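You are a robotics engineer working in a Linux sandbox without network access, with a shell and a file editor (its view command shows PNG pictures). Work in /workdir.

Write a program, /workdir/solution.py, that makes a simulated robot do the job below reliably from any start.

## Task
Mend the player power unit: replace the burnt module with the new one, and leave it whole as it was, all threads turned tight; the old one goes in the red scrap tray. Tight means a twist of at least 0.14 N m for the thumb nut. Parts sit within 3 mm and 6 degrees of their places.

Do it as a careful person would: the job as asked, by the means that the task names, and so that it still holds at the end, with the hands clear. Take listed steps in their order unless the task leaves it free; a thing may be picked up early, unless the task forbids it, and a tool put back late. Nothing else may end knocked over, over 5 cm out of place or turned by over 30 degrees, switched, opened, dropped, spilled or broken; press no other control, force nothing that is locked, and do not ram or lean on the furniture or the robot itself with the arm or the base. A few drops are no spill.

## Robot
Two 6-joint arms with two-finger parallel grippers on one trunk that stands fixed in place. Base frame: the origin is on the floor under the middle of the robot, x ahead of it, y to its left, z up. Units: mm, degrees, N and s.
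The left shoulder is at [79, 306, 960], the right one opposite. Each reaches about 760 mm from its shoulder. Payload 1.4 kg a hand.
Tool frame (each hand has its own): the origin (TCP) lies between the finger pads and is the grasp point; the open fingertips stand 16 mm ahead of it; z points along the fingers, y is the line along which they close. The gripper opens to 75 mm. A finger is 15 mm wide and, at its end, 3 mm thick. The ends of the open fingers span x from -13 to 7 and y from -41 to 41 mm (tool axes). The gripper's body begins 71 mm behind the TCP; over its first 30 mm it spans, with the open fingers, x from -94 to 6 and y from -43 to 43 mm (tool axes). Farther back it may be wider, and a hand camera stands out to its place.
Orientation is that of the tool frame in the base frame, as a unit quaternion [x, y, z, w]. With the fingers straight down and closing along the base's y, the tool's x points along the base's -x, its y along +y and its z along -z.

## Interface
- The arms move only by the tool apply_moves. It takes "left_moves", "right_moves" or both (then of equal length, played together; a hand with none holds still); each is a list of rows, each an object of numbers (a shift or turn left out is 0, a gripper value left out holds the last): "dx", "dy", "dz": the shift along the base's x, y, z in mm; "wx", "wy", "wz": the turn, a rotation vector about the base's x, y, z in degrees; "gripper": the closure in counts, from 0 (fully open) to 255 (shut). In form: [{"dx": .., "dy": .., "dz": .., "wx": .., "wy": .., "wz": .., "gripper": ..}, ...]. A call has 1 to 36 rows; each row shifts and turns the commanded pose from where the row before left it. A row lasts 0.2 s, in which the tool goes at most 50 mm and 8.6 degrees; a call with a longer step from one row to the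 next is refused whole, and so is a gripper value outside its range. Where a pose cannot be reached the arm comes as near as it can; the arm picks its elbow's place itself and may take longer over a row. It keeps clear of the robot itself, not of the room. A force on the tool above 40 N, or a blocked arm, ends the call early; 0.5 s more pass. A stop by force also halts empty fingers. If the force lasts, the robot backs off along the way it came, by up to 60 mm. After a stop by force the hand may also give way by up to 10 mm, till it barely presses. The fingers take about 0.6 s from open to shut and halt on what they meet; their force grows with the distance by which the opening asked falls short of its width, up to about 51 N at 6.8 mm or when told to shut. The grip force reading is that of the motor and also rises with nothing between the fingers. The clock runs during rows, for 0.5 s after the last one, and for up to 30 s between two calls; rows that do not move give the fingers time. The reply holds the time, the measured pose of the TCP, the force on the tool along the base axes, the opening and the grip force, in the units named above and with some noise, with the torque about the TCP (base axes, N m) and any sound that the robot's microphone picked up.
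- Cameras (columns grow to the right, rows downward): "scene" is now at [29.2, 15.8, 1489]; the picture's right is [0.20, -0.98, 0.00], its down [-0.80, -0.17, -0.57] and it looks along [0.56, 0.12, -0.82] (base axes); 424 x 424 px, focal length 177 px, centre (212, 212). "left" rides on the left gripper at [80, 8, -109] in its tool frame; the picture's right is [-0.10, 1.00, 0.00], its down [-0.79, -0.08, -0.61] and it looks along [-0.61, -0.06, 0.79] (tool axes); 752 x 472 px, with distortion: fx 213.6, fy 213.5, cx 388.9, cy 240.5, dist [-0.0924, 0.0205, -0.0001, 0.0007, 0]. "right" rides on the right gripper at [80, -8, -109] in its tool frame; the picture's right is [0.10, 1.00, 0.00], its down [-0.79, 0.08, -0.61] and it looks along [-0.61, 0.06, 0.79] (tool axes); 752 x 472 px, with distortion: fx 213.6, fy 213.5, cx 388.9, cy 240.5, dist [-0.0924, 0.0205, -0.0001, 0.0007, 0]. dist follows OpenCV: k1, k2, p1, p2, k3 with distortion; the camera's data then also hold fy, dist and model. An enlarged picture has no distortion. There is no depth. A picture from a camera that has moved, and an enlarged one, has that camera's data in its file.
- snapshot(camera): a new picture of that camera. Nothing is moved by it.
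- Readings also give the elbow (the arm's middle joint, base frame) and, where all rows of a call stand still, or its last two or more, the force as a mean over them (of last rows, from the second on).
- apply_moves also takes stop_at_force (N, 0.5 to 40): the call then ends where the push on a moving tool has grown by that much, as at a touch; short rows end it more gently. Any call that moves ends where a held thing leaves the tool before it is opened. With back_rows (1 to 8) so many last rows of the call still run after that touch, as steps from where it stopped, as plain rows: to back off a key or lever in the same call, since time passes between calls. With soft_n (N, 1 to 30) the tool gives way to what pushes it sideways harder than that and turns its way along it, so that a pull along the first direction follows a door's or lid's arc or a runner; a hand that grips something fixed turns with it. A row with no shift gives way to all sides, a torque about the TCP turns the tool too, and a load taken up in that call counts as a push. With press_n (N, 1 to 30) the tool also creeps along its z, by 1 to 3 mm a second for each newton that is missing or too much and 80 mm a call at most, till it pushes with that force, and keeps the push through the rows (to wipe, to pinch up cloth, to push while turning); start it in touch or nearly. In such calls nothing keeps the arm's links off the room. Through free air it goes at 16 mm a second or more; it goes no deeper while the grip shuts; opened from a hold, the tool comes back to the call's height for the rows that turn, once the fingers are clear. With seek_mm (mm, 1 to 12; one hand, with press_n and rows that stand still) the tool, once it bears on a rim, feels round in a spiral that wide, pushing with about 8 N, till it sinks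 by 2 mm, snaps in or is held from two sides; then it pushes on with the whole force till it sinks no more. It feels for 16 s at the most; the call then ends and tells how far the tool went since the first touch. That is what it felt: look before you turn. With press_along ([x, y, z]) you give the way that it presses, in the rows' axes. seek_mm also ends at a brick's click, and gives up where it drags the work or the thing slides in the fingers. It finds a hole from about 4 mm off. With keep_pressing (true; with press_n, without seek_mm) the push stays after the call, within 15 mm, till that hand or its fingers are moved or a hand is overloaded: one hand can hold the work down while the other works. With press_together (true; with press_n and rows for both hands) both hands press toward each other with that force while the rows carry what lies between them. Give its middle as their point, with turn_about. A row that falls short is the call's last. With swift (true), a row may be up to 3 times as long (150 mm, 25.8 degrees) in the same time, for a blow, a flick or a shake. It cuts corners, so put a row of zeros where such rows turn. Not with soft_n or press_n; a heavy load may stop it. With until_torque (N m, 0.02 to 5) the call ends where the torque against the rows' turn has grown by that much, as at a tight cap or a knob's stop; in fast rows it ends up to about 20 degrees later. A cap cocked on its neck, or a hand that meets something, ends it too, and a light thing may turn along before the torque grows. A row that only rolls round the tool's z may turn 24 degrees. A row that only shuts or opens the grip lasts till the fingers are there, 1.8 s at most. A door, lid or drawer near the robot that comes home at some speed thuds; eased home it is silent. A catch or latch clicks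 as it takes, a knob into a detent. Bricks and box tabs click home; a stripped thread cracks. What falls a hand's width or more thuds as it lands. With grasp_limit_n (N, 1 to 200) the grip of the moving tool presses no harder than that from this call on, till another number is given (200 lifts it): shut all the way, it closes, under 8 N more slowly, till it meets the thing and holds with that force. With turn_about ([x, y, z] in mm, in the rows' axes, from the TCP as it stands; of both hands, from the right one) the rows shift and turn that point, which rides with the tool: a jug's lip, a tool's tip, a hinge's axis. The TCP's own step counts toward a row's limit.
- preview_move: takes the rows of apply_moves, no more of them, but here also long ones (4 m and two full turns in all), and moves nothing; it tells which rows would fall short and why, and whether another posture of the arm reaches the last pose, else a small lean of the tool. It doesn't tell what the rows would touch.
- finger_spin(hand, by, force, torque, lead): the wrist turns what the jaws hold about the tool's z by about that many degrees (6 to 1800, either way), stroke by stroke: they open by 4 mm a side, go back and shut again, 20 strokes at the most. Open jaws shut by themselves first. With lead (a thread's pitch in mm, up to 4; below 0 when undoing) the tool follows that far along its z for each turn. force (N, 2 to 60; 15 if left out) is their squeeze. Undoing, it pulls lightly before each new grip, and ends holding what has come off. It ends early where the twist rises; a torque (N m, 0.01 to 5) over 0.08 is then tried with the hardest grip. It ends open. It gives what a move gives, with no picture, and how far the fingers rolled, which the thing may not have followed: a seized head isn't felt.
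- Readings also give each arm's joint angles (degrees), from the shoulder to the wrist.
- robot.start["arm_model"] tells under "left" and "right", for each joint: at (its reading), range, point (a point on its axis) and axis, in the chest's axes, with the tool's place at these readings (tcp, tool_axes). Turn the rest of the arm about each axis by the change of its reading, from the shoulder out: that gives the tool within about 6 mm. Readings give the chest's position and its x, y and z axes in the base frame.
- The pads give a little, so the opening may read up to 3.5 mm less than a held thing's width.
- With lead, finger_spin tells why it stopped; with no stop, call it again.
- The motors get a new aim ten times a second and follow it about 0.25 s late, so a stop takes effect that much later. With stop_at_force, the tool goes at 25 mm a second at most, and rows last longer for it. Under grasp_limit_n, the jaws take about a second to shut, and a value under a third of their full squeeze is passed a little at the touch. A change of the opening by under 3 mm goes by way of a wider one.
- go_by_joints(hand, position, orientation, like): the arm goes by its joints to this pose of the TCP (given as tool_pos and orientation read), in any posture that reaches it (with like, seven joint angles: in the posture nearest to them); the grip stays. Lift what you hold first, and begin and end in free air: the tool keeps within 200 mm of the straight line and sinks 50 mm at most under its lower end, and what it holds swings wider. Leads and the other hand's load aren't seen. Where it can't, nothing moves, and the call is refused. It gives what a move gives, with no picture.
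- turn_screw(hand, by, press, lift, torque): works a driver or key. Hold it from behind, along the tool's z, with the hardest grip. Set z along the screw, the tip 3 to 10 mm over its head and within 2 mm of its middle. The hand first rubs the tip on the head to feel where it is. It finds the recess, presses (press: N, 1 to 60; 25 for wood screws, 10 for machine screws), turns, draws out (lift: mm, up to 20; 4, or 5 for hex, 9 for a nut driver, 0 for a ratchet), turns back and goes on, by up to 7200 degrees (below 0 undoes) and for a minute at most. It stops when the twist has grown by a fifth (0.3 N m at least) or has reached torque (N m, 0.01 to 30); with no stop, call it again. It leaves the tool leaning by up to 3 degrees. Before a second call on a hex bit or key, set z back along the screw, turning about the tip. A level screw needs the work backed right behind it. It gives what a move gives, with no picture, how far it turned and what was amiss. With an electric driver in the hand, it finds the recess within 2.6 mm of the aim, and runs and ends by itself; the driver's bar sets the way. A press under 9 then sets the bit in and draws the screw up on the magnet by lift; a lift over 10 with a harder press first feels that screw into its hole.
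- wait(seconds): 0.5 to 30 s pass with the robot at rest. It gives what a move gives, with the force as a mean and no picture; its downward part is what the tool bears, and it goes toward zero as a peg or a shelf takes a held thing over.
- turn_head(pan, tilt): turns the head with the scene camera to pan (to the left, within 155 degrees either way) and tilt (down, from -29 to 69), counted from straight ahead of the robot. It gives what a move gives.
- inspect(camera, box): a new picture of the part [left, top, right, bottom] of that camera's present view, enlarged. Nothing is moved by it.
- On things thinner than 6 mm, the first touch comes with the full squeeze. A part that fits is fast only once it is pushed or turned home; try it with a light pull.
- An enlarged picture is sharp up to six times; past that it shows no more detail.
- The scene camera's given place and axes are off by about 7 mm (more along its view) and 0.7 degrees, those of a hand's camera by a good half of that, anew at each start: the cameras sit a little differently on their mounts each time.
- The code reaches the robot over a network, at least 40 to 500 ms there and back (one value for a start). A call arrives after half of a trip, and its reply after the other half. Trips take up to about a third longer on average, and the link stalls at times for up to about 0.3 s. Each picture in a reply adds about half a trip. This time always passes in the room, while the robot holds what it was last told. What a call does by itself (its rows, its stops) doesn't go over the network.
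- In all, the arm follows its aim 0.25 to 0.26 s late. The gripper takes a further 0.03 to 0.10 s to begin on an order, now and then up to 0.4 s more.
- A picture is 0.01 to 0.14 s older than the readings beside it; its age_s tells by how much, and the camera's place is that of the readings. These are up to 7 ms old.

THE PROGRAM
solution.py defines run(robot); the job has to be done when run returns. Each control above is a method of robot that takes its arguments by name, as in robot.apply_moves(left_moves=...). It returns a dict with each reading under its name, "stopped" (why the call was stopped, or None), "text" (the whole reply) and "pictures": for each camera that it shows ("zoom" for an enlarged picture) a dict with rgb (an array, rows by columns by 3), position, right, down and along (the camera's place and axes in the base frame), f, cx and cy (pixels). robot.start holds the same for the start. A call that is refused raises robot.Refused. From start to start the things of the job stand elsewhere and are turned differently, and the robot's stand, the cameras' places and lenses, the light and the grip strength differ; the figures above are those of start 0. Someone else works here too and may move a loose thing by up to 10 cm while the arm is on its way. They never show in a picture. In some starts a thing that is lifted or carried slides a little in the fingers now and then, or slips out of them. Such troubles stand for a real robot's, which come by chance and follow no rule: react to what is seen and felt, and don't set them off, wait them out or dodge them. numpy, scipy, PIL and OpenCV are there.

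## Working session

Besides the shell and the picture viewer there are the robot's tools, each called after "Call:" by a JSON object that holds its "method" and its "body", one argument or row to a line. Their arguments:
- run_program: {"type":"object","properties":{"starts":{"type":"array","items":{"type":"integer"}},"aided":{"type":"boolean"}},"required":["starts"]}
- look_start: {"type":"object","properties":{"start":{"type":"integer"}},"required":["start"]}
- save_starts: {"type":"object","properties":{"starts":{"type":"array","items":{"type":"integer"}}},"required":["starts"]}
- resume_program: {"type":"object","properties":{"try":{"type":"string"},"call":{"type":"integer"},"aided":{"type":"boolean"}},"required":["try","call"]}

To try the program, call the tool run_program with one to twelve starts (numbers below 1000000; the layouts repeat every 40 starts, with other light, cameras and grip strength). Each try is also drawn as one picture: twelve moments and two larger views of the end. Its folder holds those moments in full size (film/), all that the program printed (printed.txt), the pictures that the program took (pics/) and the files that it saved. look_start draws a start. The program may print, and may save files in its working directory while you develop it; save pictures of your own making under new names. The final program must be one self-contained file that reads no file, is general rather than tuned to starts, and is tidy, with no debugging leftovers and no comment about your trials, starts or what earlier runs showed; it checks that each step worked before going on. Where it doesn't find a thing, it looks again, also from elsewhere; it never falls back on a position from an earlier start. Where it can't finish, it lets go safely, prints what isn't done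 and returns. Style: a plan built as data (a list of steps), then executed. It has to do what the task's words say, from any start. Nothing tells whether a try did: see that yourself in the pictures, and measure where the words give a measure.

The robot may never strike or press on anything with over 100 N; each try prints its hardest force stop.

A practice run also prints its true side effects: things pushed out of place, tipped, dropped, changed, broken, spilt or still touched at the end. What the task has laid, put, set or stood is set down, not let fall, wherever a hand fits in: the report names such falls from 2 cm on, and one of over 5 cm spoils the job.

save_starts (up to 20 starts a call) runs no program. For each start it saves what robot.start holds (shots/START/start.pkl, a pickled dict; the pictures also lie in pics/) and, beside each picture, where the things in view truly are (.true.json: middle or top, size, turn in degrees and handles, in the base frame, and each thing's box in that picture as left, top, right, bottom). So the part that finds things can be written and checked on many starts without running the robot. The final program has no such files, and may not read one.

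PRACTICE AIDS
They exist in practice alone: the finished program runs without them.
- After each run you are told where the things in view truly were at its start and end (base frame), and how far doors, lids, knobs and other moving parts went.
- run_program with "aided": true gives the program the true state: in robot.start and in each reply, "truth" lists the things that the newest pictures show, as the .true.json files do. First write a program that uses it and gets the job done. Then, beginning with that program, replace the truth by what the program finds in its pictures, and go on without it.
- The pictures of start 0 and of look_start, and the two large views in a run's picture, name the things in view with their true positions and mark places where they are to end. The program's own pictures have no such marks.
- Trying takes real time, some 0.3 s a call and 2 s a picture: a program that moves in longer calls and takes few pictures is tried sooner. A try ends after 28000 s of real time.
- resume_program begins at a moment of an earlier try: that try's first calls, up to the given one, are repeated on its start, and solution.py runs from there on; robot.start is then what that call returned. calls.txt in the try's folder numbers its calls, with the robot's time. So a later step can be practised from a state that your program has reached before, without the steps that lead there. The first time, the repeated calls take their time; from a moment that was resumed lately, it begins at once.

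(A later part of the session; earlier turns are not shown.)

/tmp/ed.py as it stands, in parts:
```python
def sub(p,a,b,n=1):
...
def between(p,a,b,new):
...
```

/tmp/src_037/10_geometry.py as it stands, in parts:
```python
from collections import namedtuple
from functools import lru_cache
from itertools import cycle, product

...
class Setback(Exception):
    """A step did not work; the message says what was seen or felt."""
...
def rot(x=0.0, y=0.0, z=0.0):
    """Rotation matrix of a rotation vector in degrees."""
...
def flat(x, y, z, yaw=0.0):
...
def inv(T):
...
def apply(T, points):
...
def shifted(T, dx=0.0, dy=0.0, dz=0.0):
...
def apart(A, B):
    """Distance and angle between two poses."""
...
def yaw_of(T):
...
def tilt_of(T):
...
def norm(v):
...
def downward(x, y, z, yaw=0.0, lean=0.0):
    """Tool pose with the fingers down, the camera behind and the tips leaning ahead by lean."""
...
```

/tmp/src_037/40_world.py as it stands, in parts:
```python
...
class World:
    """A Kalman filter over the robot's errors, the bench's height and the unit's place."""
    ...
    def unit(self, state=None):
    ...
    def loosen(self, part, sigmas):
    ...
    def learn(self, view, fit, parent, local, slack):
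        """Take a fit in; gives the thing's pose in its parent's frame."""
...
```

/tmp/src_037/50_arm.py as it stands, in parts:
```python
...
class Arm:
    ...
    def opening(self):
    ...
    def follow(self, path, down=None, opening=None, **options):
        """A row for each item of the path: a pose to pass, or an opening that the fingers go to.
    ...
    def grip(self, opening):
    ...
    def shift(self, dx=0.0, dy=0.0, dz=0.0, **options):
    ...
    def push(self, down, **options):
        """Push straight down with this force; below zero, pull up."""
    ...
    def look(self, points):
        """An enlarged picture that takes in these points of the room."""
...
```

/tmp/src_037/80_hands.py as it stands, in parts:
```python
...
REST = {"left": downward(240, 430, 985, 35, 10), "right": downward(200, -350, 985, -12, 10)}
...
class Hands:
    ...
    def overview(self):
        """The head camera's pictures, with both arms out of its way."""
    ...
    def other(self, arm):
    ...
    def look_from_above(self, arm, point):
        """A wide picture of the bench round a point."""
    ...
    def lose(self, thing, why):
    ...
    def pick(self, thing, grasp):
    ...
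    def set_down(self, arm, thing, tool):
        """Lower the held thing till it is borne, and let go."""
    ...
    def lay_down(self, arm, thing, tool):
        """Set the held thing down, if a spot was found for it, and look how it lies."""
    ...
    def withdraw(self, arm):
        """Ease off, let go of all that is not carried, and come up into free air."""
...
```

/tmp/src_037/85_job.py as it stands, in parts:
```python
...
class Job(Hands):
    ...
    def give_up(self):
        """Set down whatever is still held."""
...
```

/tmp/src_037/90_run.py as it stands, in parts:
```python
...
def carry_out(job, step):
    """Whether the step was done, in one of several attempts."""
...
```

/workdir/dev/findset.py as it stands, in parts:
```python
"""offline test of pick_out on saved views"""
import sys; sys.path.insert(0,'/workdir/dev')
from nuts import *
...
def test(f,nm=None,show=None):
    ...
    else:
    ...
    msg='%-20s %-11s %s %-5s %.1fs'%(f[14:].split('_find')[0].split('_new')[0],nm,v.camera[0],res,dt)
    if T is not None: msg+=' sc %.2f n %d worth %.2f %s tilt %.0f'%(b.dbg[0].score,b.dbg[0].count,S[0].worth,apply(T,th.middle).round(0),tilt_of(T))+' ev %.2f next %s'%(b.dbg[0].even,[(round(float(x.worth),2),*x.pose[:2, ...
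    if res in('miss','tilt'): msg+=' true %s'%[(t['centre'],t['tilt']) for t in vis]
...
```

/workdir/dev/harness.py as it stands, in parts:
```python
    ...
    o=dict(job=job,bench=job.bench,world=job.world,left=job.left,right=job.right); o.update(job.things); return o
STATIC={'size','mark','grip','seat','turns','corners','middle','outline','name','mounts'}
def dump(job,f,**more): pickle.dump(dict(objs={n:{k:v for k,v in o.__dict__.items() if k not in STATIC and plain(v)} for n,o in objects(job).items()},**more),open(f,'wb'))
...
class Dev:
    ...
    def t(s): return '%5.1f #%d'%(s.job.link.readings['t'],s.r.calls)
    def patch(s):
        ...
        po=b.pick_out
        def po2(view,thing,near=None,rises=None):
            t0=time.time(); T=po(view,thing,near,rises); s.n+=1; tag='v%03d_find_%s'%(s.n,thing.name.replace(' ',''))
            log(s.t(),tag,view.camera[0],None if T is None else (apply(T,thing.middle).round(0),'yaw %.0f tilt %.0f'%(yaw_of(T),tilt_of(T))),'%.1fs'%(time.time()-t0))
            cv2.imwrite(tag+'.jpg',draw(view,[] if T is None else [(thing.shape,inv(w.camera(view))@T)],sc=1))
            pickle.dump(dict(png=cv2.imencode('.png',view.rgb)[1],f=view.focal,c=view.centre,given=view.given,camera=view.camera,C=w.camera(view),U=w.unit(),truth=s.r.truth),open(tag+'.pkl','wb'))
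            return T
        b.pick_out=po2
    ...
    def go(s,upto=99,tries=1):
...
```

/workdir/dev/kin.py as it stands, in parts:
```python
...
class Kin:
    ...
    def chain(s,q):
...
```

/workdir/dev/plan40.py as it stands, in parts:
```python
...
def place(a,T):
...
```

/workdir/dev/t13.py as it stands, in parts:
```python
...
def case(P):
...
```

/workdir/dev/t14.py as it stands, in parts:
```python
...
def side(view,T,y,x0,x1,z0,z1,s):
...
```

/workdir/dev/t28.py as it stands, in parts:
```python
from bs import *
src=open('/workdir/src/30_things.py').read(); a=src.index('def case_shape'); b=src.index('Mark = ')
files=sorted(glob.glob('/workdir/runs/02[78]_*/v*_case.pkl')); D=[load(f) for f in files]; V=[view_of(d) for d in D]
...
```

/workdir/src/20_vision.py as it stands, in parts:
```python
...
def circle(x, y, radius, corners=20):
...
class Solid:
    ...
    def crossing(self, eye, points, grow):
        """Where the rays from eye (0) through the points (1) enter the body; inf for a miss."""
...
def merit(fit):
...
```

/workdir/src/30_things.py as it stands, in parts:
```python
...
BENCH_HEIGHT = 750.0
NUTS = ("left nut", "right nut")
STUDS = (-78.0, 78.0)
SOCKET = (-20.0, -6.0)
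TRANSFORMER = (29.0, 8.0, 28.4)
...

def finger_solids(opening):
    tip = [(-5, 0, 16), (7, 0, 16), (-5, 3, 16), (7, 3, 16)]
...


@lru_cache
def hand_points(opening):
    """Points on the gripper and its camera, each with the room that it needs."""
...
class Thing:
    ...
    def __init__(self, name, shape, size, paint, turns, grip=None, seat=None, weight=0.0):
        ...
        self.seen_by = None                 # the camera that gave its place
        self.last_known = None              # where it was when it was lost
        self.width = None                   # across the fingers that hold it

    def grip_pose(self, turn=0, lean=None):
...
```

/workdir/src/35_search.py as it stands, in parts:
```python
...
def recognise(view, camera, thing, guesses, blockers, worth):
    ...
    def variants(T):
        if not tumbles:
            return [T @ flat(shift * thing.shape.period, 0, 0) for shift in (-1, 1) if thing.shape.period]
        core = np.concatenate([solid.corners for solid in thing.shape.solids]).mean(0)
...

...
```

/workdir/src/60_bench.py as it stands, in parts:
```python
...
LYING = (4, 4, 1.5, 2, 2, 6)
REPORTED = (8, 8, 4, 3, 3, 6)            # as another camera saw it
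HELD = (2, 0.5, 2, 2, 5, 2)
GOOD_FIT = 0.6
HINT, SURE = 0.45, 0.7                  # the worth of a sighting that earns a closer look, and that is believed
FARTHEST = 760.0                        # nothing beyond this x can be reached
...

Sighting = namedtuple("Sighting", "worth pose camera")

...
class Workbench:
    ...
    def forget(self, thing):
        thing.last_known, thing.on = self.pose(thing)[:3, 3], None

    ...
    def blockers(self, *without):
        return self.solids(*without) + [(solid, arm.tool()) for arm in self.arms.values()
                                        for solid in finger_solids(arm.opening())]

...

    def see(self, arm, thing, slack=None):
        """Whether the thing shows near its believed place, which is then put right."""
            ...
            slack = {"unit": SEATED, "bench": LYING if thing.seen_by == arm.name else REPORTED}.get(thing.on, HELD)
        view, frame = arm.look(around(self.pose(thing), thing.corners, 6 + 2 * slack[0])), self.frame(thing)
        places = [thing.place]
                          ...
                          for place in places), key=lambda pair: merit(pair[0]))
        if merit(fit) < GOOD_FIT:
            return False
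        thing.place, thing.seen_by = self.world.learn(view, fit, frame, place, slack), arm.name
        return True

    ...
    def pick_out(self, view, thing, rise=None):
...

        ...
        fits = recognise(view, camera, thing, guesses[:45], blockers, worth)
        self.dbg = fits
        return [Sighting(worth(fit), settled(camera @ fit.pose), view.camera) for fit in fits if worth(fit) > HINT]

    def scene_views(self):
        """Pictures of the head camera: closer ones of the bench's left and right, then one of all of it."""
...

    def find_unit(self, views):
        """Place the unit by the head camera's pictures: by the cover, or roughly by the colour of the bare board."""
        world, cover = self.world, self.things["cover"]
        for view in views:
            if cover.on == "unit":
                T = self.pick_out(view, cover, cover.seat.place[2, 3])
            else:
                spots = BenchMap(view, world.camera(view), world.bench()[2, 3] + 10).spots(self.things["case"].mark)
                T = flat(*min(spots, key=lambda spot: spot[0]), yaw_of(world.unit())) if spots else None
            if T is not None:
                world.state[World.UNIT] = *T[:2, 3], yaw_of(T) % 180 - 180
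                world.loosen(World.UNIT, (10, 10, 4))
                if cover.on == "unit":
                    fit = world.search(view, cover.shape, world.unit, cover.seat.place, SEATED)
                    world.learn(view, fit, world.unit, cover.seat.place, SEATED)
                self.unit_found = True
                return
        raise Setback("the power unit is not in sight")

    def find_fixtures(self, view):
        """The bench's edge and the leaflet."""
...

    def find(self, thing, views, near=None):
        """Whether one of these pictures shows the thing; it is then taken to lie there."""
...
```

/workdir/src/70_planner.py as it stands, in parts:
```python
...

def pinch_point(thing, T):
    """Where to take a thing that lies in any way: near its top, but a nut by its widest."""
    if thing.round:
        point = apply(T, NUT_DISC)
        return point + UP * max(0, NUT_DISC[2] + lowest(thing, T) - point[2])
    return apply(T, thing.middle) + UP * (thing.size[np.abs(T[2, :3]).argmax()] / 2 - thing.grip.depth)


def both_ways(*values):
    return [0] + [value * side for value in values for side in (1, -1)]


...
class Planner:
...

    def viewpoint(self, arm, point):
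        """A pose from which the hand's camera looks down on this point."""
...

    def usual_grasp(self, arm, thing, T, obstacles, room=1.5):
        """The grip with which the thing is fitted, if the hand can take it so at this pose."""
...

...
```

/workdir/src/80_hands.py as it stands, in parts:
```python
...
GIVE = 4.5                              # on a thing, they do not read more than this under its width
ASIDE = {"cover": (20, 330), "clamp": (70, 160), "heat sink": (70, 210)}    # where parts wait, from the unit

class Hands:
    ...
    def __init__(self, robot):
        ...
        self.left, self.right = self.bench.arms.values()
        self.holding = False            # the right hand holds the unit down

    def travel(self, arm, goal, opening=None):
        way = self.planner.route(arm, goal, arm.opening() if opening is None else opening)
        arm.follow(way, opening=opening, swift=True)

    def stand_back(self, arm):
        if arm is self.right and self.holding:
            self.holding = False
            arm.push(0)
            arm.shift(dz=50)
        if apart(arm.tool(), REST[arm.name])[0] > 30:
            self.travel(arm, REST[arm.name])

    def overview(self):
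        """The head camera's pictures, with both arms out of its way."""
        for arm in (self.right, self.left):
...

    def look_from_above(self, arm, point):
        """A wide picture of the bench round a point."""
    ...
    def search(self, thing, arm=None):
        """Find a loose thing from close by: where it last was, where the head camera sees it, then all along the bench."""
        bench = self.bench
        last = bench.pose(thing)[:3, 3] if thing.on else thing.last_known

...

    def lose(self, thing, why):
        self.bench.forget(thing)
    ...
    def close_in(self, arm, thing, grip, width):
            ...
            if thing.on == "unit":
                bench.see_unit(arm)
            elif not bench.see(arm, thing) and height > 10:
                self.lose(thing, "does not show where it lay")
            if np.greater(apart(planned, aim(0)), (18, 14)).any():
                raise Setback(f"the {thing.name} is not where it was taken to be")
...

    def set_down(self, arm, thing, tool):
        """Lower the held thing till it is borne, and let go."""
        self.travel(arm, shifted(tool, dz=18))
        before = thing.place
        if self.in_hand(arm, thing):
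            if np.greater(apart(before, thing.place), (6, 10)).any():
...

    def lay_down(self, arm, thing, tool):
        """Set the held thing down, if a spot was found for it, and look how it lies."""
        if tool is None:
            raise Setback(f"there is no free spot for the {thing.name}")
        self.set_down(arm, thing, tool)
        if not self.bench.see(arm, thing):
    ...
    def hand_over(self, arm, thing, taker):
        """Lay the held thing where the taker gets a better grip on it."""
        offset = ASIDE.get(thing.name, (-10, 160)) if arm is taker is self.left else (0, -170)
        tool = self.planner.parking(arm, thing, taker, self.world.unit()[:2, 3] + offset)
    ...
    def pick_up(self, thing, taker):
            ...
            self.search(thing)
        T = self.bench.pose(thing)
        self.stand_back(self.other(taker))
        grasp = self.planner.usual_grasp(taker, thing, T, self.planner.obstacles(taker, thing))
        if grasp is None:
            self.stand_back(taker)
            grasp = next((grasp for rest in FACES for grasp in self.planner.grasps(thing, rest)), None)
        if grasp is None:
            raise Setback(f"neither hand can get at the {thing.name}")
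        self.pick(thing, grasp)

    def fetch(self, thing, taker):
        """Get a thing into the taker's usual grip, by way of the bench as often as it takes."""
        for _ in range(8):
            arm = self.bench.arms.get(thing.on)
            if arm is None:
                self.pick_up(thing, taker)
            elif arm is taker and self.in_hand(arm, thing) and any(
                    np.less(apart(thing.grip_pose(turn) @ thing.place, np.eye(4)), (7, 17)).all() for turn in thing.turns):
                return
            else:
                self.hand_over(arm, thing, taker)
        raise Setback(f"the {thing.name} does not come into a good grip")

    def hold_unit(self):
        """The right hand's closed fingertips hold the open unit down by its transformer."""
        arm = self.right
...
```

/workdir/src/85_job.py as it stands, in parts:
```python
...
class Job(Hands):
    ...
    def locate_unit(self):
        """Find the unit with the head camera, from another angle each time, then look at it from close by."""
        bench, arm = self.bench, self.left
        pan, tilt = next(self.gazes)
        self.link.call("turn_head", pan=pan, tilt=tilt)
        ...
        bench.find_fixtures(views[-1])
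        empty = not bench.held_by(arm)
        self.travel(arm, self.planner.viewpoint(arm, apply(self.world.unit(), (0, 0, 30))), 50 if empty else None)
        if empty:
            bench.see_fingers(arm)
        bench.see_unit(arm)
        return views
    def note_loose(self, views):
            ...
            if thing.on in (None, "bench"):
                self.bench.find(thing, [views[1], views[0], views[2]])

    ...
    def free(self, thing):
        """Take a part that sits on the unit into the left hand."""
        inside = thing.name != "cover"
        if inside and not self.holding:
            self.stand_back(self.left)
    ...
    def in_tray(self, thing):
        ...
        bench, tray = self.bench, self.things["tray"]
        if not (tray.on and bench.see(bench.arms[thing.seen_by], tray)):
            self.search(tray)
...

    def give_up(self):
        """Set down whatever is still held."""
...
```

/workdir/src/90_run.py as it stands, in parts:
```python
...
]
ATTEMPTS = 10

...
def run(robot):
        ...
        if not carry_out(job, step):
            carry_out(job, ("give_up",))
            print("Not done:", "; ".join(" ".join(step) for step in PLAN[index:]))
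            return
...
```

```bash
cd /workdir; cat > /tmp/e1.py <<'EOF'
import sys; sys.path.insert(0,'/workdir/dev')
from ed import *
# things
sub('30_things.py','def finger_solids(opening):','@lru_cache\ndef finger_solids(opening):')
sub('30_things.py','NUTS = ("left nut", "right nut")\n','NUTS = ("left nut", "right nut")\nINNER_PARTS = ("clamp", "heat sink", "burnt module", "new module")\n')
sub('35_search.py','''            return [T @ flat(shift * thing.shape.period, 0, 0) for shift in (-1, 1) if thing.shape.period]''',
'''            return [T @ flat(shift, 0, 0, 180) for shift in {thing.shape.period, -thing.shape.period}]''')
# bench
sub('60_bench.py','''HINT, SURE = 0.45, 0.7                  # the worth of a sighting that earns a closer look, and that is believed''',
'''FAINT, LIKELY, SURE = 0.3, 0.58, 0.7    # the worth of a sighting''')
sub('60_bench.py','''Sighting = namedtuple("Sighting", "worth pose camera")''','''Sighting = namedtuple("Sighting", "worth pose middle camera")''')
sub('60_bench.py','''        thing.last_known, thing.on = self.pose(thing)[:3, 3], None''','''        if thing.on:
            thing.last_known, thing.on = apply(self.pose(thing), thing.middle), None''')
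sub('60_bench.py','finger_solids(arm.opening())]','finger_solids(round(arm.opening()))]')
between('60_bench.py','    def see(self, arm, thing, slack=None):','        view, frame = arm.look','''    def see(self, arm, thing, slack=None, least=GOOD_FIT):
        """Whether the thing shows near its believed place, which is then put right."""
        if slack is None:
            plain = lowest(thing, thing.place) < 3 and levelled(thing, thing.place) is not None
            slack = {"unit": SEATED, "bench": LYING if plain and thing.seen_by == arm.name else ROUGH}.get(thing.on, HELD)
''')
sub('60_bench.py','''REPORTED = (8, 8, 4, 3, 3, 6)            # as another camera saw it''','''ROUGH = (8, 8, 4, 3, 3, 6)              # as another camera saw it, or not flat on the bench''')
sub('60_bench.py','''        if merit(fit) < GOOD_FIT:
            return False
        thing.place''','''        if merit(fit) < least:
            return False
        thing.place''')
between('60_bench.py','        self.dbg = fits','    def scene_views','''        found = [(worth(fit), settled(camera @ fit.pose)) for fit in fits]
        return [Sighting(value, T, apply(T, thing.middle), view.camera) for value, T in found if value > FAINT]

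    def promise(self, thing, sighting):
        """A sighting's worth, less what its place speaks against it: in the clutter at the back, or far from the last."""
        away = 0 if thing.last_known is None else norm(sighting.middle - thing.last_known)
        return sighting.worth - 0.002 * max(0, sighting.middle[0] - self.edge - 270) - 0.0002 * away

    def believe(self, thing, sighting):
        self.put(thing, "bench", sighting.pose)
        thing.seen_by = sighting.camera

''')
between('60_bench.py','    def find_unit(self, views):','    def find_fixtures','''    def find_unit(self, views):
        """Place the unit by the head camera's pictures: by the cover, or roughly by the open case."""
        world, closed = self.world, self.things["cover"].on == "unit"
        outer = self.things["cover" if closed else "case"]
        for view in views:
            for sighting in self.pick_out(view, outer, outer.seat.place[2, 3]):
                if sighting.worth > (SURE if closed else FAINT):
                    world.state[World.UNIT] = *sighting.pose[:2, 3], yaw_of(sighting.pose) % 180 - 180
                    world.loosen(World.UNIT, (10, 10, 4))
                    if closed:
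                        fit = world.search(view, outer.shape, world.unit, outer.seat.place, SEATED)
                        world.learn(view, fit, world.unit, outer.seat.place, SEATED)
                    self.unit_found = True
                    return
        raise Setback("the power unit is not in sight")

''')
between('60_bench.py','    def find(self, thing, views, near=None):',None,'''    def note(self, thing, views):
        """Take a loose thing to lie where one of these pictures clearly shows it."""
        for view in views:
            best = max(self.pick_out(view, thing), key=lambda sighting: self.promise(thing, sighting), default=None)
            if best and self.promise(thing, best) > LIKELY:
                self.believe(thing, best)
                return
''')
# planner
between('70_planner.py','def pinch_point(thing, T):','def both_ways','''def pinch_point(thing, T):
    """Where to take a thing that lies in any way: near the top of its middle part, but a nut by its widest."""
    if thing.round:
        point = apply(T, NUT_DISC)
        return point + UP * max(0, NUT_DISC[2] + lowest(thing, T) - point[2])
    above = apply(T, thing.middle) + 100 * UP
    share = min(solid.crossing(apply(inv(T), above), thing.middle[None], 0)[0] for solid in thing.shape.solids)
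    return above - UP * (100 * share + thing.grip.depth)


''')
between('70_planner.py','    def viewpoint(self, arm, point):','    def usual_grasp','''    def viewpoint(self, arm, point, radius, side=0):
        """A pose from which the hand's camera, turned about by side, sees most of the disc round a point, or None."""
        obstacles, heading, held = self.obstacles(arm), arm.heading(point), self.bench.held_by(arm)
        disc = point + np.r_[np.c_[circle(0, 0, radius, 10), np.zeros(10)], [(0, 0, 0)] * 3]
        standing = [(solid, inv(T)) for solid, T in self.bench.solids(held)]
        riding = [(solid, np.eye(4)) for solid in finger_solids(round(arm.opening()) if held else 50)]
        riding += [(solid, held.place) for solid in held.solids] if held else []

        def hidden(T):
            camera = T @ self.world.mounts[arm.name]
            seen = apply(inv(camera), disc)
            shown = (np.abs(seen[:, :2]) < seen[:, 2:] * (1.3, 0.9)).all(1)
            for solid, back in standing + [(solid, inv(T @ place)) for solid, place in riding]:
                shown &= solid.crossing(apply(back, camera[:3, 3]), apply(back, disc), 0) > 1
            return 1 - shown.mean()
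        options = [(back + 2 * lean + abs(turn - side) + height, back, lean, turn, height) for back, lean, turn, height
                   in product(range(0, 200, 25), range(0, 41, 10), both_ways(30, 60), (90, 130, 180))]
        best = 800, None
        for cost, back, lean, turn, height in sorted(options):
            T = downward(*(point + rot(z=heading) @ (-back, 0, height)), heading + turn, lean)
            if cost < best[0] and self.fits(arm, T, 50, obstacles, self.ROOM):
                best = min(best, (cost + 600 * hidden(T), T), key=lambda option: option[0])
        return best[1]

''')
# hands
sub('80_hands.py','''ASIDE = {"cover": (20, 330), "clamp": (70, 160), "heat sink": (70, 210)}    # where parts wait, from the unit''',
'''ASIDE = {"cover": (20, 330), "clamp": (90, 160), "heat sink": (90, 210)}    # where parts wait, from the unit''')
sub('80_hands.py','ASIDE.get(thing.name, (-10, 160))','ASIDE.get(thing.name, (25, 150))')
between('80_hands.py','        self.holding = False            # the right','    def overview','''        self.holding = False            # the right hand holds the unit down
        self.misses = []                # the tool's poses in grips that failed

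    def travel(self, arm, goal, opening=None):
        if arm is self.right and self.holding:
            self.holding = False
            arm.push(0)
            arm.shift(dz=50)
        way = self.planner.route(arm, goal, arm.opening() if opening is None else opening)
        arm.follow(way, opening=opening, swift=True)

    def stand_back(self, arm):
        if apart(arm.tool(), REST[arm.name])[0] > 30:
            self.travel(arm, REST[arm.name])

''')
between('80_hands.py','    def look_from_above(self, arm, point):','    def lose(self','''    def go_over(self, point, radius, arm=None, side=0):
        """Bring this hand's camera, or else the nearer one that can see it, over a point; gives that arm or None."""
        arms = sorted(self.bench.arms.values(), key=lambda one: (one is not arm, norm(point - one.linkage.base)))
        for viewer in arms:
            self.stand_back(self.other(viewer))
            goal = self.planner.viewpoint(viewer, point, radius, side)
            if goal is not None:
                if np.greater(apart(viewer.tool(), goal), (45, 20)).any():
                    self.travel(viewer, goal, None if self.bench.held_by(viewer) else 50)
                return viewer
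        return None

    def scan(self, thing, arm):
        """Pictures that may show the thing: where it last was, all of the bench, then the bench bit by bit."""
        def from_above(x, y, radius):
            point = apply(self.world.bench(), (x, y, 20))
            viewer = self.go_over(point, radius, arm, thing.sides[0])
            return [viewer.look(apply(pose(point), np.c_[circle(0, 0, 150), np.zeros(20)]))] if viewer else []
        last = self.world.unit()[:3, 3] if thing.last_known is None else thing.last_known
        if thing.last_known is not None:
            yield from from_above(*last[:2], 50)
        yield from self.overview()[:2]
        arm = None
        for x, y in sorted(product(self.bench.edge + np.array([90, 210]), range(-200, 700, 150)),
                           key=lambda cell: norm(cell - last[:2])):
            yield from from_above(x, y, 70)

    def confirm(self, thing, hint, arm):
        """Whether a close look bears a sighting out; the thing is then taken to lie there."""
        bench, top = self.bench, np.r_[hint.middle[:2], apply(hint.pose, thing.corners)[:, 2].max()]
        viewer = self.go_over(top, thing.size.max() / 2, arm, thing.sides[0])
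        for sighting in bench.pick_out(viewer.look(around(hint.pose, thing.corners, 30)), thing) if viewer else ():
            if sighting.worth > SURE:
                bench.believe(thing, sighting)
                if bench.see(viewer, thing):
                    return True
                thing.on = None
        return False

    def search(self, thing, arm=None):
        """Find a loose thing from close by. Faint sightings are followed up last; a failed search changes its side."""
        bench, hints = self.bench, []
        bench.forget(thing)

        def follow_up(least, most):
            for _ in range(most):
                best = max(hints, key=lambda hint: bench.promise(thing, hint), default=None)
                if best is None or bench.promise(thing, best) < least:
                    break
                if self.confirm(thing, best, arm):
                    return True
                hints[:] = [hint for hint in hints if norm(hint.middle - best.middle) > 25]
            return False

        def found_in(view):
            hints.extend(bench.pick_out(view, thing))
            return follow_up(LIKELY, 2)
        if not (any(map(found_in, self.scan(thing, arm))) or follow_up(0, 5)):
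            thing.sides.rotate()
            raise Setback(f"the {thing.name} is not to be found")
        if thing.seat and bench.on_seat(thing, thing.seat.entry):
            bench.put(thing, "unit")
            raise Setback(f"the {thing.name} lies on its seat")

''')
sub('30_things.py','''        self.last_known = None              # where it was when it was lost
''','''        self.last_known = None              # where it was when it was lost
        self.sides = deque((0, 60, -60))    # from which to look for it
''')
sub('10_geometry.py','from collections import namedtuple','from collections import deque, namedtuple')
sub('10_geometry.py','from itertools import cycle, product','from itertools import chain, cycle, product')
sub('80_hands.py','''                bench.see_unit(arm)
            elif not bench.see(arm, thing) and height > 10:''','''                bench.see_unit(arm)
                if height > 10 and thing.name in INNER_PARTS and not bench.see(arm, thing, least=0.4):
                    self.lose(thing, "does not show on its seat")
            elif not bench.see(arm, thing) and height > 10:''')
between('80_hands.py','        T = self.bench.pose(thing)\n        self.stand_back(self.other(taker))','    def fetch','''        T = self.bench.pose(thing)

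        def makeshifts():
            self.stand_back(taker)
            for rest in FACES:
                yield from self.planner.grasps(thing, rest)

        def promising(grasp):
            return grasp and sum(np.less(apart(T @ grasp.grip, miss), (15, 20)).all() for miss in self.misses) < 2
        self.stand_back(self.other(taker))
        usual = self.planner.usual_grasp(taker, thing, T, self.planner.obstacles(taker, thing))
        grasp = next(filter(promising, chain([usual], makeshifts())), None)
        if grasp is None:
            self.misses.clear()
            thing.sides.rotate()
            self.lose(thing, "lies where neither hand can get at it")
        try:
            self.pick(thing, grasp)
        except Setback:
            self.misses.append(T @ grasp.grip)
            if thing.on == "bench":
                self.bench.forget(thing)
            raise

''')
# job
sub('85_job.py','''        empty = not bench.held_by(arm)
        self.travel(arm, self.planner.viewpoint(arm, apply(self.world.unit(), (0, 0, 30))), 50 if empty else None)
        if empty:
            bench.see_fingers(arm)
''','''        arm = self.go_over(apply(self.world.unit(), (0, 0, 54)), 45, self.left)
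        if arm is None:
            bench.unit_found = False
            raise Setback("neither hand can get a view of the power unit")
        if not bench.held_by(arm):
            bench.see_fingers(arm)
''')
sub('85_job.py','''        bench, arm = self.bench, self.left
        pan, tilt''','''        bench = self.bench
        pan, tilt''')
sub('85_job.py','self.bench.find(thing, [views[1], views[0], views[2]])','self.bench.note(thing, [views[1], views[0], views[2]])')
sub('85_job.py','''        inside = thing.name != "cover"
''','''        inside = thing.name in INNER_PARTS
''')
sub('85_job.py','''        if not (tray.on and bench.see(''','''        if tray.on and apart(bench.pose(tray), bench.pose(thing))[0] > 150:
            return False
        if not (tray.on and bench.see(''')
between('85_job.py','    def give_up(self):',None,'''    def empty_hands(self):
        """Set down whatever is still held."""
        for arm in (self.left, self.right):
            self.withdraw(arm)
            thing = self.bench.held_by(arm)
            if thing:
                self.set_down(arm, thing, self.planner.halfway(arm, thing, arm))
''')
between('80_hands.py','    def set_down(self, arm, thing, tool):','        self.travel(arm, shifted(tool, dz=18))','''    def set_down(self, arm, thing, tool):
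        """Lower the held thing till it is borne, if a spot was found for it, and let go."""
        if tool is None:
            raise Setback(f"there is no free spot for the {thing.name}")
''')
between('80_hands.py','    def lay_down(self, arm, thing, tool):','        self.set_down(arm, thing, tool)','''    def lay_down(self, arm, thing, tool):
        """Set the held thing down and look how it lies."""
''')
sub('90_run.py','ATTEMPTS = 10','RETREAT = [("empty_hands",), ("stand_clear",)]\nATTEMPTS = 10')
sub('90_run.py','''            carry_out(job, ("give_up",))
''','''            for last_step in RETREAT:
                carry_out(job, last_step)
''')
EOF
python3 /tmp/e1.py && python3 - <<'EOF'
import re
p='/workdir/dev/harness.py'; s=open(p).read()
s=s.replace("STATIC={'size','mark',","STATIC={'size','paint','faces',")
s=s.replace("""        def po2(view,thing,near=None,rises=None):
            t0=time.time(); T=po(view,thing,near,rises); s.n+=1;""","""        def po2(view,thing,rise=None):
            t0=time.time(); S=po(view,thing,rise); T=S[0].pose if S else None; s.n+=1;""")
s=s.replace("""None if T is None else (apply(T,thing.middle).round(0),'yaw %.0f tilt %.0f'%(yaw_of(T),tilt_of(T))),'%.1fs'""","""['%.2f %s y%.0f t%.0f'%(x.worth,x.middle.round(0),yaw_of(x.pose),tilt_of(x.pose)) for x in S],'%.1fs'""")
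s=s.replace("""U=w.unit(),truth=s.r.truth),open(tag+'.pkl','wb'))
            return T""","""U=w.unit(),truth=s.r.truth,known={n:(t.on,t.place) for n,t in b.things.items()}),open(tag+'.pkl','wb'))
            return S""")
open(p,'w').write(s)
p='/workdir/dev/findset.py'; s=open(p).read()
s=s.replace("""' sc %.2f n %d worth %.2f %s tilt %.0f'%(b.dbg[0].score,b.dbg[0].count,S[0].worth,apply(T,th.middle).round(0),tilt_of(T))+' ev %.2f next %s'%(b.dbg[0].even,[(round(float(x.worth),2),*x.pose[:2,3].astype(int).tolist()) for x in S[1:3]])""","""' worth %.2f %s tilt %.0f'%(S[0].worth,apply(T,th.middle).round(0),tilt_of(T))+' next %s'%([(round(float(x.worth),2),*x.pose[:2,3].astype(int).tolist()) for x in S[1:3]],)""")
open(p,'w').write(s)
EOF
grep -n "CREAM\|RED\b\|REPORTED\|HINT\|look_from_above\|\.find(\|nearer" src/*.py; ./build.sh; python3 -m pyflakes solution.py 2>&1 | head; ls runs/*/v*find*.pkl | wc -l;  ls runs/*/v*find*.pkl | sed 's/.*find_//' | sort | uniq -c
```

```text
src/20_vision.py:9:RED = np.array([0.7, -0.35, -0.35])
src/20_vision.py:11:CREAM = np.array([0.0, 0.3, 0.7])
src/30_things.py:67:    shape = Shape(1.5).prism(stadium(26.4, 5.55), 8.5, 12, CREAM).prism(octagon(13.3, 5.55, 0.8), 11, 17.8, CREAM, 0.6)
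src/30_things.py:69:        shape.prism(circle(26.3 * side, 0, 5.65, 12), 0, 8.5, CREAM)
src/30_things.py:89:    shape = Shape(3).patch(octagon(50, 45, 5), 19.5, RED).prism(rectangle(-44, 44, -39, 39), 0, TRAY_FLOOR)
src/30_things.py:96:    return Shape(2).prism(rectangle(-28, 28, -22, 22), 0, 9, RED + LIGHT)
src/80_hands.py:44:        """Bring this hand's camera, or else the nearer one that can see it, over a point; gives that arm or None."""
src/80_hands.py:186:        """Take a thing from the bench: by the taker's usual grip if it can, else by any that brings it nearer to that."""
  2140  12620 105443 solution.py
python3.13: No module named pyflakes
444
     16 burntmodule.pkl
     35 clamp.pkl
     28 cover.pkl
      4 heatsink.pkl
     71 leftnut.pkl
     99 newmodule.pkl
     30 pad.pkl
      4 rightnut.pkl
    157 tray.pkl
```

```bash
cd /workdir; grep -n "=====" runs/037_start1/log.txt; awk '/===== 12/,/===== 13/' runs/037_start1/log.txt | cut -c1-210 | tail -75
```

```text
1:===== 0 ('survey',)   0.0 #0 19:39:47 cpu 1
12:===== 1 ('draw_near',)  20.3 #10 19:40:35 cpu 23
28:===== 2 ('unscrew', 'left nut')  50.3 #25 19:41:08 cpu 25
107:===== 3 ('unscrew', 'right nut') 184.5 #94 19:44:12 cpu 40
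205:===== 4 ('take_off', 'cover') 364.9 #180 19:48:24 cpu 61
224:===== 5 ('take_off', 'clamp') 396.6 #198 19:49:06 cpu 71
256:===== 6 ('take_off', 'heat sink') 451.4 #229 19:50:30 cpu 85
274:===== 7 ('scrap', 'burnt module') 481.2 #246 19:51:25 cpu 94
307:===== 8 ('fit', 'new module') 532.4 #278 19:53:15 cpu 107
409:===== 9 ('fit', 'heat sink') 704.8 #379 19:57:19 cpu 157
442:===== 10 ('fit', 'clamp') 743.9 #409 19:58:24 cpu 170
474:===== 11 ('fit', 'cover') 778.2 #437 19:59:19 cpu 178
503:===== 12 ('screw_on', 'right nut') 817.4 #463 20:00:19 cpu 192
617:===== 13 ('screw_on', 'left nut') 977.1 #563 20:04:47 cpu 207
725:===== 14 ('put_back',) 1137.6 #657 20:10:20 cpu 224
743:===== 15 ('stand_clear',) 1162.9 #676 20:11:19 cpu 228
745:===== end 16 1167.7 #677
856.4 #495 l push<screw_on U [80.3 -1.3 66.1] F [1.5, -0.1, 1.6] op 20.3 lead -1.1  
857.4 #496 l grip<screw_on U [80.2 -1.4 65.9] F [0.3, 0.1, 0.9] op 31.4 lead -1.3  
857.4 #497 v165_cover l sc 0.79 n 225 d [ 0.1 -0.3  0. ] [-0.1  0.1 -0.2] 0.4s
857.4 #498 v166_rightnut l sc 0.94 n 66 d [ 0.1 -0.6 -1.2] [ 0.1  0.  -0.1] 0.2s
      off right nut see_nut [ 0.01 -0.15  3.89] tilt 0.1 [([78.0, -0.0, 64.0], 0, 3.0)]
859.5 #499 l settle<turn_nut U [79.1  0.7 65.7] F [-0.2, 1.2, 0.0] op 31.4   
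865.1 #500 l turn_nut<screw_on U [77.5  0.9 64.6] F [1.2, -0.3, -0.1] op 31.3   
866.1 #501 l settle<turn_nut U [77.5 -1.7 62.6] F [1.0, -0.9, -0.1] op 31.3   
866.9 #502 l settle<turn_nut U [77.3 -1.7 63.2] F [-0.6, 0.0, -0.1] op 31.3   
867.9 #503 l settle<turn_nut U [79.4  1.  65.7] F [0.6, -0.7, 0.4] op 31.3   
868.7 #504 l settle<turn_nut U [78.   1.  64.7] F [1.5, 0.2, -0.4] op 31.3   
873.9 #505 l turn_nut<screw_on U [78.2  2.  63.9] F [1.6, -1.2, 0.2] op 31.7   
874.9 #506 l settle<turn_nut U [77.4 -0.7 64.1] F [0.3, -0.4, 0.2] op 31.7   
880.2 #507 l turn_nut<screw_on U [77.3  0.3 63.2] F [-0.4, 0.2, 0.8] op 31.3   
881.2 #508 l settle<turn_nut U [77.5 -0.7 63.7] F [-0.6, -0.1, -0.4] op 31.3   
886.4 #509 l turn_nut<screw_on U [78.1  0.6 64.1] F [0.4, -1.0, -0.1] op 31.4   
886.4 #510 v167_cover l sc 0.78 n 274 d [-1.1  0.4  0.1] [0.  0.  0.3] 0.5s
886.4 #511 v168_rightnut l sc 1.00 n 66 d [ 0.  -0.4 -0.1] [ 0.1  0.1 -0.1] 0.1s
      off right nut see_nut [ 0.02 -0.12  2.09] tilt 0.1 [([78.0, -0.0, 62.0], 0, -64.0)]
888.5 #512 l settle<turn_nut U [78.2 -0.  63.7] F [0.2, 0.2, 0.4] op 31.4   
893.8 #513 l turn_nut<screw_on U [79.2 -0.  62.5] F [1.3, -0.1, -0.9] op 31.3   
894.8 #514 l settle<turn_nut U [76.4 -1.7 61.8] F [-0.4, -1.1, 0.0] op 31.3   
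895.6 #515 l settle<turn_nut U [77.5  0.2 63.4] F [-0.4, 1.1, -0.4] op 31.3   
900.6 #516 l turn_nut<screw_on U [78.3  1.  62.1] F [-0.4, 0.4, -0.7] op 31.9   
901.6 #517 l settle<turn_nut U [77.6 -0.8 62.2] F [0.1, 0.3, -0.7] op 31.9   
906.8 #518 l turn_nut<screw_on U [77.8  0.3 61.6] F [0.3, -0.9, 0.0] op 31.2   
908.0 #519 l settle<turn_nut U [77.6 -0.3 61.3] F [-0.8, 0.0, -0.1] op 31.2   
913.2 #520 l turn_nut<screw_on U [78.1  0.7 62. ] F [-0.1, -0.4, -0.8] op 31.5   
913.2 #521 v169_cover l sc 0.77 n 272 d [-0.2  0.3  0.2] [0.  0.1 0.1] 0.4s
913.2 #522 v170_rightnut l sc 0.98 n 66 d [ 0.1 -0.4  0.1] [ 0.1  0.  -0.1] 0.1s
      off right nut see_nut [ 0.1  -0.13  0.47] tilt 0.1 [([78.0, -0.0, 60.0], 0, -137.0)]
915.2 #523 l settle<turn_nut U [77.2 -0.9 61. ] F [0.6, 0.1, 0.4] op 31.5   
920.6 #524 l turn_nut<screw_on U [78.8  0.  62.3] F [0.4, 0.1, -1.0] op 31.3   
921.6 #525 l settle<turn_nut U [77.5  0.1 61.7] F [0.0, -0.1, 0.5] op 31.3   
926.9 #526 l turn_nut<screw_on U [77.2  1.  61.5] F [1.1, -0.1, 0.1] op 31.9   
929.5 #527 l settle<tighten U [77.2 -0.9 60.4] F [-2.3, 0.4, -0.4] Mz -0.03 op 31.9   
930.3 #528 l settle<tighten U [78.3 -0.4 60.7] F [0.0, -0.1, 0.3] Mz 0.01 op 31.9   
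931.3 #529 l grip<tighten U [78.7 -0.3 60.9] F [0.0, 0.5, -0.4] Mz 0.01 op 20.1   
932.5 #530 l push<tighten U [77.9  0.1 60.4] F [-0.1, -0.7, 10.0] Mz -0.02 op 20.1 lead -21.1  
933.6 #531 l tighten<screw_on U [78.6 -0.1 60.5] F [-1.4, 2.4, 10.5] Mz 0.06 op 20.1 lead -21.3  
934.6 #532 l tighten<screw_on U [78.6  0.1 60.8] F [-0.8, 0.1, 8.5] Mz 0.01 op 20.1 lead -21.4  
935.6 #533 l tighten<screw_on U [78.5  0.2 60.7] F [-0.7, -1.5, 10.1] Mz 0.0 op 20.1 lead -21.6  
936.6 #534 l tighten<screw_on U [79.4  0.2 60.9] F [-1.9, -0.2, 9.5] Mz 0.01 op 20.1 lead -21.7  
937.6 #535 l tighten<screw_on U [79.6  0.1 60.7] F [-1.2, 1.3, 10.0] Mz 0.03 op 20.1 lead -21.8  
938.6 #536 l tighten<screw_on U [79.5  0.4 61.1] F [-0.7, 0.2, 9.6] Mz 0.03 op 20.1 lead -21.9  
939.6 #537 l tighten<screw_on U [80.   0.2 61. ] F [-0.2, -0.2, 11.5] Mz 0.04 op 20.1 lead -21.9  
940.6 #538 l tighten<screw_on U [79.7  0.1 60.8] F [-1.7, 0.4, 10.2] Mz 0.02 op 20.0 lead -22.0  
941.6 #539 l tighten<screw_on U [80.3 -0.2 60.8] F [-1.8, 1.6, 8.7] Mz 0.01 op 20.0 lead -22.0  
942.6 #540 l tighten<screw_on U [79.8 -0.2 60.8] F [-2.7, -0.2, 9.9] Mz 0.0 op 20.0 lead -21.9  
943.6 #541 l tighten<screw_on U [79.7 -0.3 61. ] F [-0.8, 0.4, 9.6] Mz 0.0 op 20.0 lead -21.9  
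944.7 #542 l tighten<screw_on U [80.8 -0.9 60.5] F [-0.9, -0.8, 11.8] Mz 0.01 op 20.0 lead -21.8  
945.7 #543 l tighten<screw_on U [80.1 -0.8 60.4] F [-1.3, -0.6, 11.7] Mz -0.02 op 20.0 lead -21.8  
946.7 #544 l tighten<screw_on U [80.6 -1.2 60.5] F [-0.7, -0.7, 9.8] Mz 0.0 op 20.0 lead -21.7  
947.9 #545 l push<tighten U [79.2 -0.9 61. ] F [-0.3, 0.6, -0.9] Mz -0.03 op 20.0   
948.9 #546 l grip<tighten U [79.8 -0.8 60.8] F [1.4, -0.7, 0.2] Mz 0.01 op 31.2 lead -0.5  
948.9 #547 v171_cover l sc 0.90 n 389 d [-1.5  0.5  1.5] [ 0.1  0.2 -0.1] 1.0s
948.9 #548 v172_rightnut l sc 1.00 n 66 d [ 0.  -0.5  0.1] [-0.   0.1 -0.1] 0.1s
      off right nut see_nut [ 0.02 -0.14  0.15] tilt 0.1 [([78.0, 1.0, 59.0], 0, 67.0)]
958.4 #549 l settle<turn_nut U [77.4  1.3 61. ] F [1.1, -0.1, 0.4] op 31.2   
963.3 #550 l turn_nut<screw_on U [79.5 -0.  61.4] F [1.7, -1.1, -0.3] op 32.0   
965.9 #551 l settle<tighten U [77.3 -1.4 61.3] F [-0.8, 1.5, -0.1] Mz 0.02 op 32.0   
966.7 #552 l settle<tighten U [78.8  1.9 60.7] F [1.1, -1.0, -0.2] Mz -0.01 op 32.0   
967.5 #553 l settle<tighten U [77.9 -0.5 60.3] F [-0.7, 0.3, 0.5] Mz -0.03 op 32.0   
968.5 #554 l grip<tighten U [78.4  0.4 61. ] F [0.3, 1.5, 0.5] Mz 0.04 op 20.0   
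969.7 #555 l push<tighten U [77.7  1.  60.6] F [0.6, -0.4, 9.5] Mz 0.03 op 20.0 lead -21.1  
970.7 #556 l tighten<screw_on U [79.   0.7 60.7] F [-1.0, -0.6, 9.7] Mz 0.26 op 20.0 lead -21.3  
971.7 #557 l tighten<screw_on U [79.   0.9 60.7] F [-0.2, -1.0, 8.1] Mz 0.25 op 20.0 lead -21.4  
972.7 #558 l tighten<screw_on U [79.2  0.9 60.8] F [-1.1, -0.5, 9.3] Mz 0.33 op 20.0 lead -21.4  
973.9 #559 l push<tighten U [79.1  0.4 61.1] F [0.1, 0.2, -1.5] Mz 0.06 op 20.0   
974.9 #560 l grip<tighten U [79.5  0.3 61. ] F [-0.5, -0.1, -0.7] Mz 0.03 op 32.1 lead -0.4  
974.9 #561 v173_cover l sc 0.98 n 502 d [ 1.5 -1.7 -0.2] [-0.2 -0.  -0.6] 0.4s
974.9 #562 v174_rightnut l sc 0.97 n 66 d [ 0.6 -0.2 -0.8] [-0.1  0.3 -0. ] 0.1s
      off right nut see_nut [ 0.21 -0.05 -0.78] tilt 0.3 [([78.0, 0.0, 59.0], 0, -33.0)]
977.1 #563 l shift<screw_on U [76.8  0.5 94.1] F [-1.0, 0.0, -1.3] op 32.1   
===== 13 ('screw_on', 'left nut') 977.1 #563 20:04:47 cpu 207
```

```bash
cd /workdir; ls runs/037_start1 | grep -v "^v[0-9]" | tr '\n' ' '; echo; cat runs/037_start1/printed.txt; tail -3 runs/037_start1/calls.txt | cut -c1-300; awk '/===== 13/,/===== 14/' runs/037_start1/log.txt | grep "Mz\| off " | cut -c1-170 | tail -42; grep -h "tighten<" runs/03[2-6]*/log.txt | awk '{for(i=1;i<=NF;i++) if($i=="Mz") printf "%s ", $(i+1)}'
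```

```text
calls.txt film film.png log.txt pics printed.txt solution.py start.pkl state0.pkl state1.pkl state10.pkl state11.pkl state12.pkl state13.pkl state14.pkl state15.pkl state16.pkl state2.pkl state3.pkl state4.pkl state5.pkl state6.pkl state7.pkl state8.pkl state9.pkl 
fit new module: the new module is not to be found
reached step 16 1167.7 #677
675 1162.9 s apply_moves
676 1163.0 s inspect
677 1167.7 s apply_moves
      off left nut lower [23.53 -0.1  -1.68] tilt 0.2 [([78.0, 0.0, 59.0], 0, -33.0)]
      off left nut lower [ 2.07 -0.79  4.75] tilt 0.3 [([78.0, 0.0, 59.0], 0, -33.0)]
      off left nut see_nut [ 0.29 -0.18  3.86] tilt 0.2 [([78.0, 0.0, 59.0], 0, -33.0)]
      off left nut see_nut [ 0.17 -0.2   1.99] tilt 0.2 [([77.0, 0.0, 59.0], 0, -33.0)]
      off left nut see_nut [ 0.2  -0.21 -0.01] tilt 0.1 [([77.0, 0.0, 59.0], 0, -33.0)]
1077.1 #618 l settle<tighten U [-78.4  -0.9  61.1] F [-1.5, 0.0, 0.7] Mz 0.01 op 31.8   
1078.1 #619 l grip<tighten U [-78.5  -0.2  61.1] F [-0.3, 0.9, 0.3] Mz -0.01 op 20.1   
1079.3 #620 l push<tighten U [-79.    0.   60.6] F [-1.2, 0.3, 9.7] Mz -0.02 op 20.1 lead -19.6  
1080.3 #621 l tighten<screw_on U [-78.7   0.3  60.6] F [-3.5, 1.0, 9.5] Mz 0.02 op 20.1 lead -19.8  
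1081.3 #622 l tighten<screw_on U [-78.4   0.5  60.6] F [-1.0, -0.1, 9.8] Mz 0.01 op 20.1 lead -20.0  
1082.3 #623 l tighten<screw_on U [-78.3   0.7  60.6] F [-1.0, -0.3, 9.5] Mz 0.03 op 20.1 lead -20.1  
1083.4 #624 l tighten<screw_on U [-78.2   1.1  60.9] F [0.7, 0.0, 10.1] Mz 0.04 op 20.1 lead -20.2  
1084.5 #625 l tighten<screw_on U [-77.3   1.3  60.9] F [1.5, -0.2, 11.6] Mz 0.03 op 20.1 lead -20.3  
1085.5 #626 l tighten<screw_on U [-77.1   1.1  60.8] F [-1.2, 1.2, 10.2] Mz 0.05 op 20.1 lead -20.4  
1086.5 #627 l tighten<screw_on U [-77.    1.2  60.9] F [-0.1, 0.1, 11.4] Mz 0.02 op 20.1 lead -20.4  
1087.5 #628 l tighten<screw_on U [-76.6   1.3  60.8] F [-1.5, 0.8, 8.7] Mz 0.02 op 20.1 lead -20.4  
1088.5 #629 l tighten<screw_on U [-76.2   1.1  60.7] F [0.5, -1.0, 10.8] Mz 0.01 op 20.1 lead -20.5  
1089.5 #630 l tighten<screw_on U [-76.    1.   60.7] F [-0.2, -0.8, 8.8] Mz 0.0 op 20.1 lead -20.5  
1090.6 #631 l tighten<screw_on U [-75.6   0.7  60.9] F [2.4, 0.5, 9.7] Mz 0.02 op 20.1 lead -20.4  
1091.6 #632 l tighten<screw_on U [-75.8   0.5  60.6] F [-1.1, -0.5, 10.1] Mz 0.05 op 19.7 lead -20.3  
1092.6 #633 l tighten<screw_on U [-75.5   0.4  60.4] F [-2.1, 0.0, 11.0] Mz 0.03 op 19.7 lead -20.3  
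1093.6 #634 l tighten<screw_on U [-75.4   0.1  60.2] F [-0.2, -0.5, 10.8] Mz 0.01 op 19.7 lead -20.1  
1094.8 #635 l push<tighten U [-75.9   0.1  60.6] F [-0.4, -0.6, 0.7] Mz 0.03 op 19.7 lead 0.0  
1096.3 #636 l grip<tighten U [-75.4   0.2  60.6] F [0.1, -0.2, 0.3] Mz 0.01 op 32.0 lead -0.4  
      off left nut see_nut [ 0.26 -0.23  0.69] tilt 0.3 [([78.0, 0.0, 59.0], 0, -33.0)]
1127.1 #646 l settle<tighten U [-79.4  -1.3  61.9] F [1.7, -0.4, -0.2] Mz 0.03 op 31.9   
1127.9 #647 l settle<tighten U [-78.1  -0.4  60.3] F [-1.5, -0.2, -0.5] Mz -0.02 op 31.9   
1128.9 #648 l grip<tighten U [-77.3   0.8  60.5] F [-1.1, 0.4, -0.4] Mz 0.02 op 20.7   
1130.1 #649 l push<tighten U [-77.7   0.9  60. ] F [-0.2, 0.8, 11.2] Mz -0.02 op 20.7 lead -19.6  
1131.1 #650 l tighten<screw_on U [-78.1   0.9  60.1] F [-2.2, -0.6, 9.7] Mz 0.22 op 20.7 lead -19.8  
1132.1 #651 l tighten<screw_on U [-77.9   1.   60.1] F [-0.4, -0.4, 10.3] Mz 0.25 op 20.7 lead -19.9  
1133.1 #652 l tighten<screw_on U [-77.9   1.   60.1] F [-0.6, 0.0, 10.5] Mz 0.27 op 20.7 lead -19.9  
1134.3 #653 l push<tighten U [-77.    1.   60.5] F [0.0, -0.2, -0.2] Mz 0.03 op 20.7   
1135.2 #654 l grip<tighten U [-77.4   1.4  61. ] F [0.0, 0.5, -0.1] Mz 0.02 op 32.0 lead -0.3  
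      off left nut see_nut [ 0.27 -0.21 -0.89] tilt 0.1 [([77.0, 0.0, 59.0], 0, -33.0)]
```

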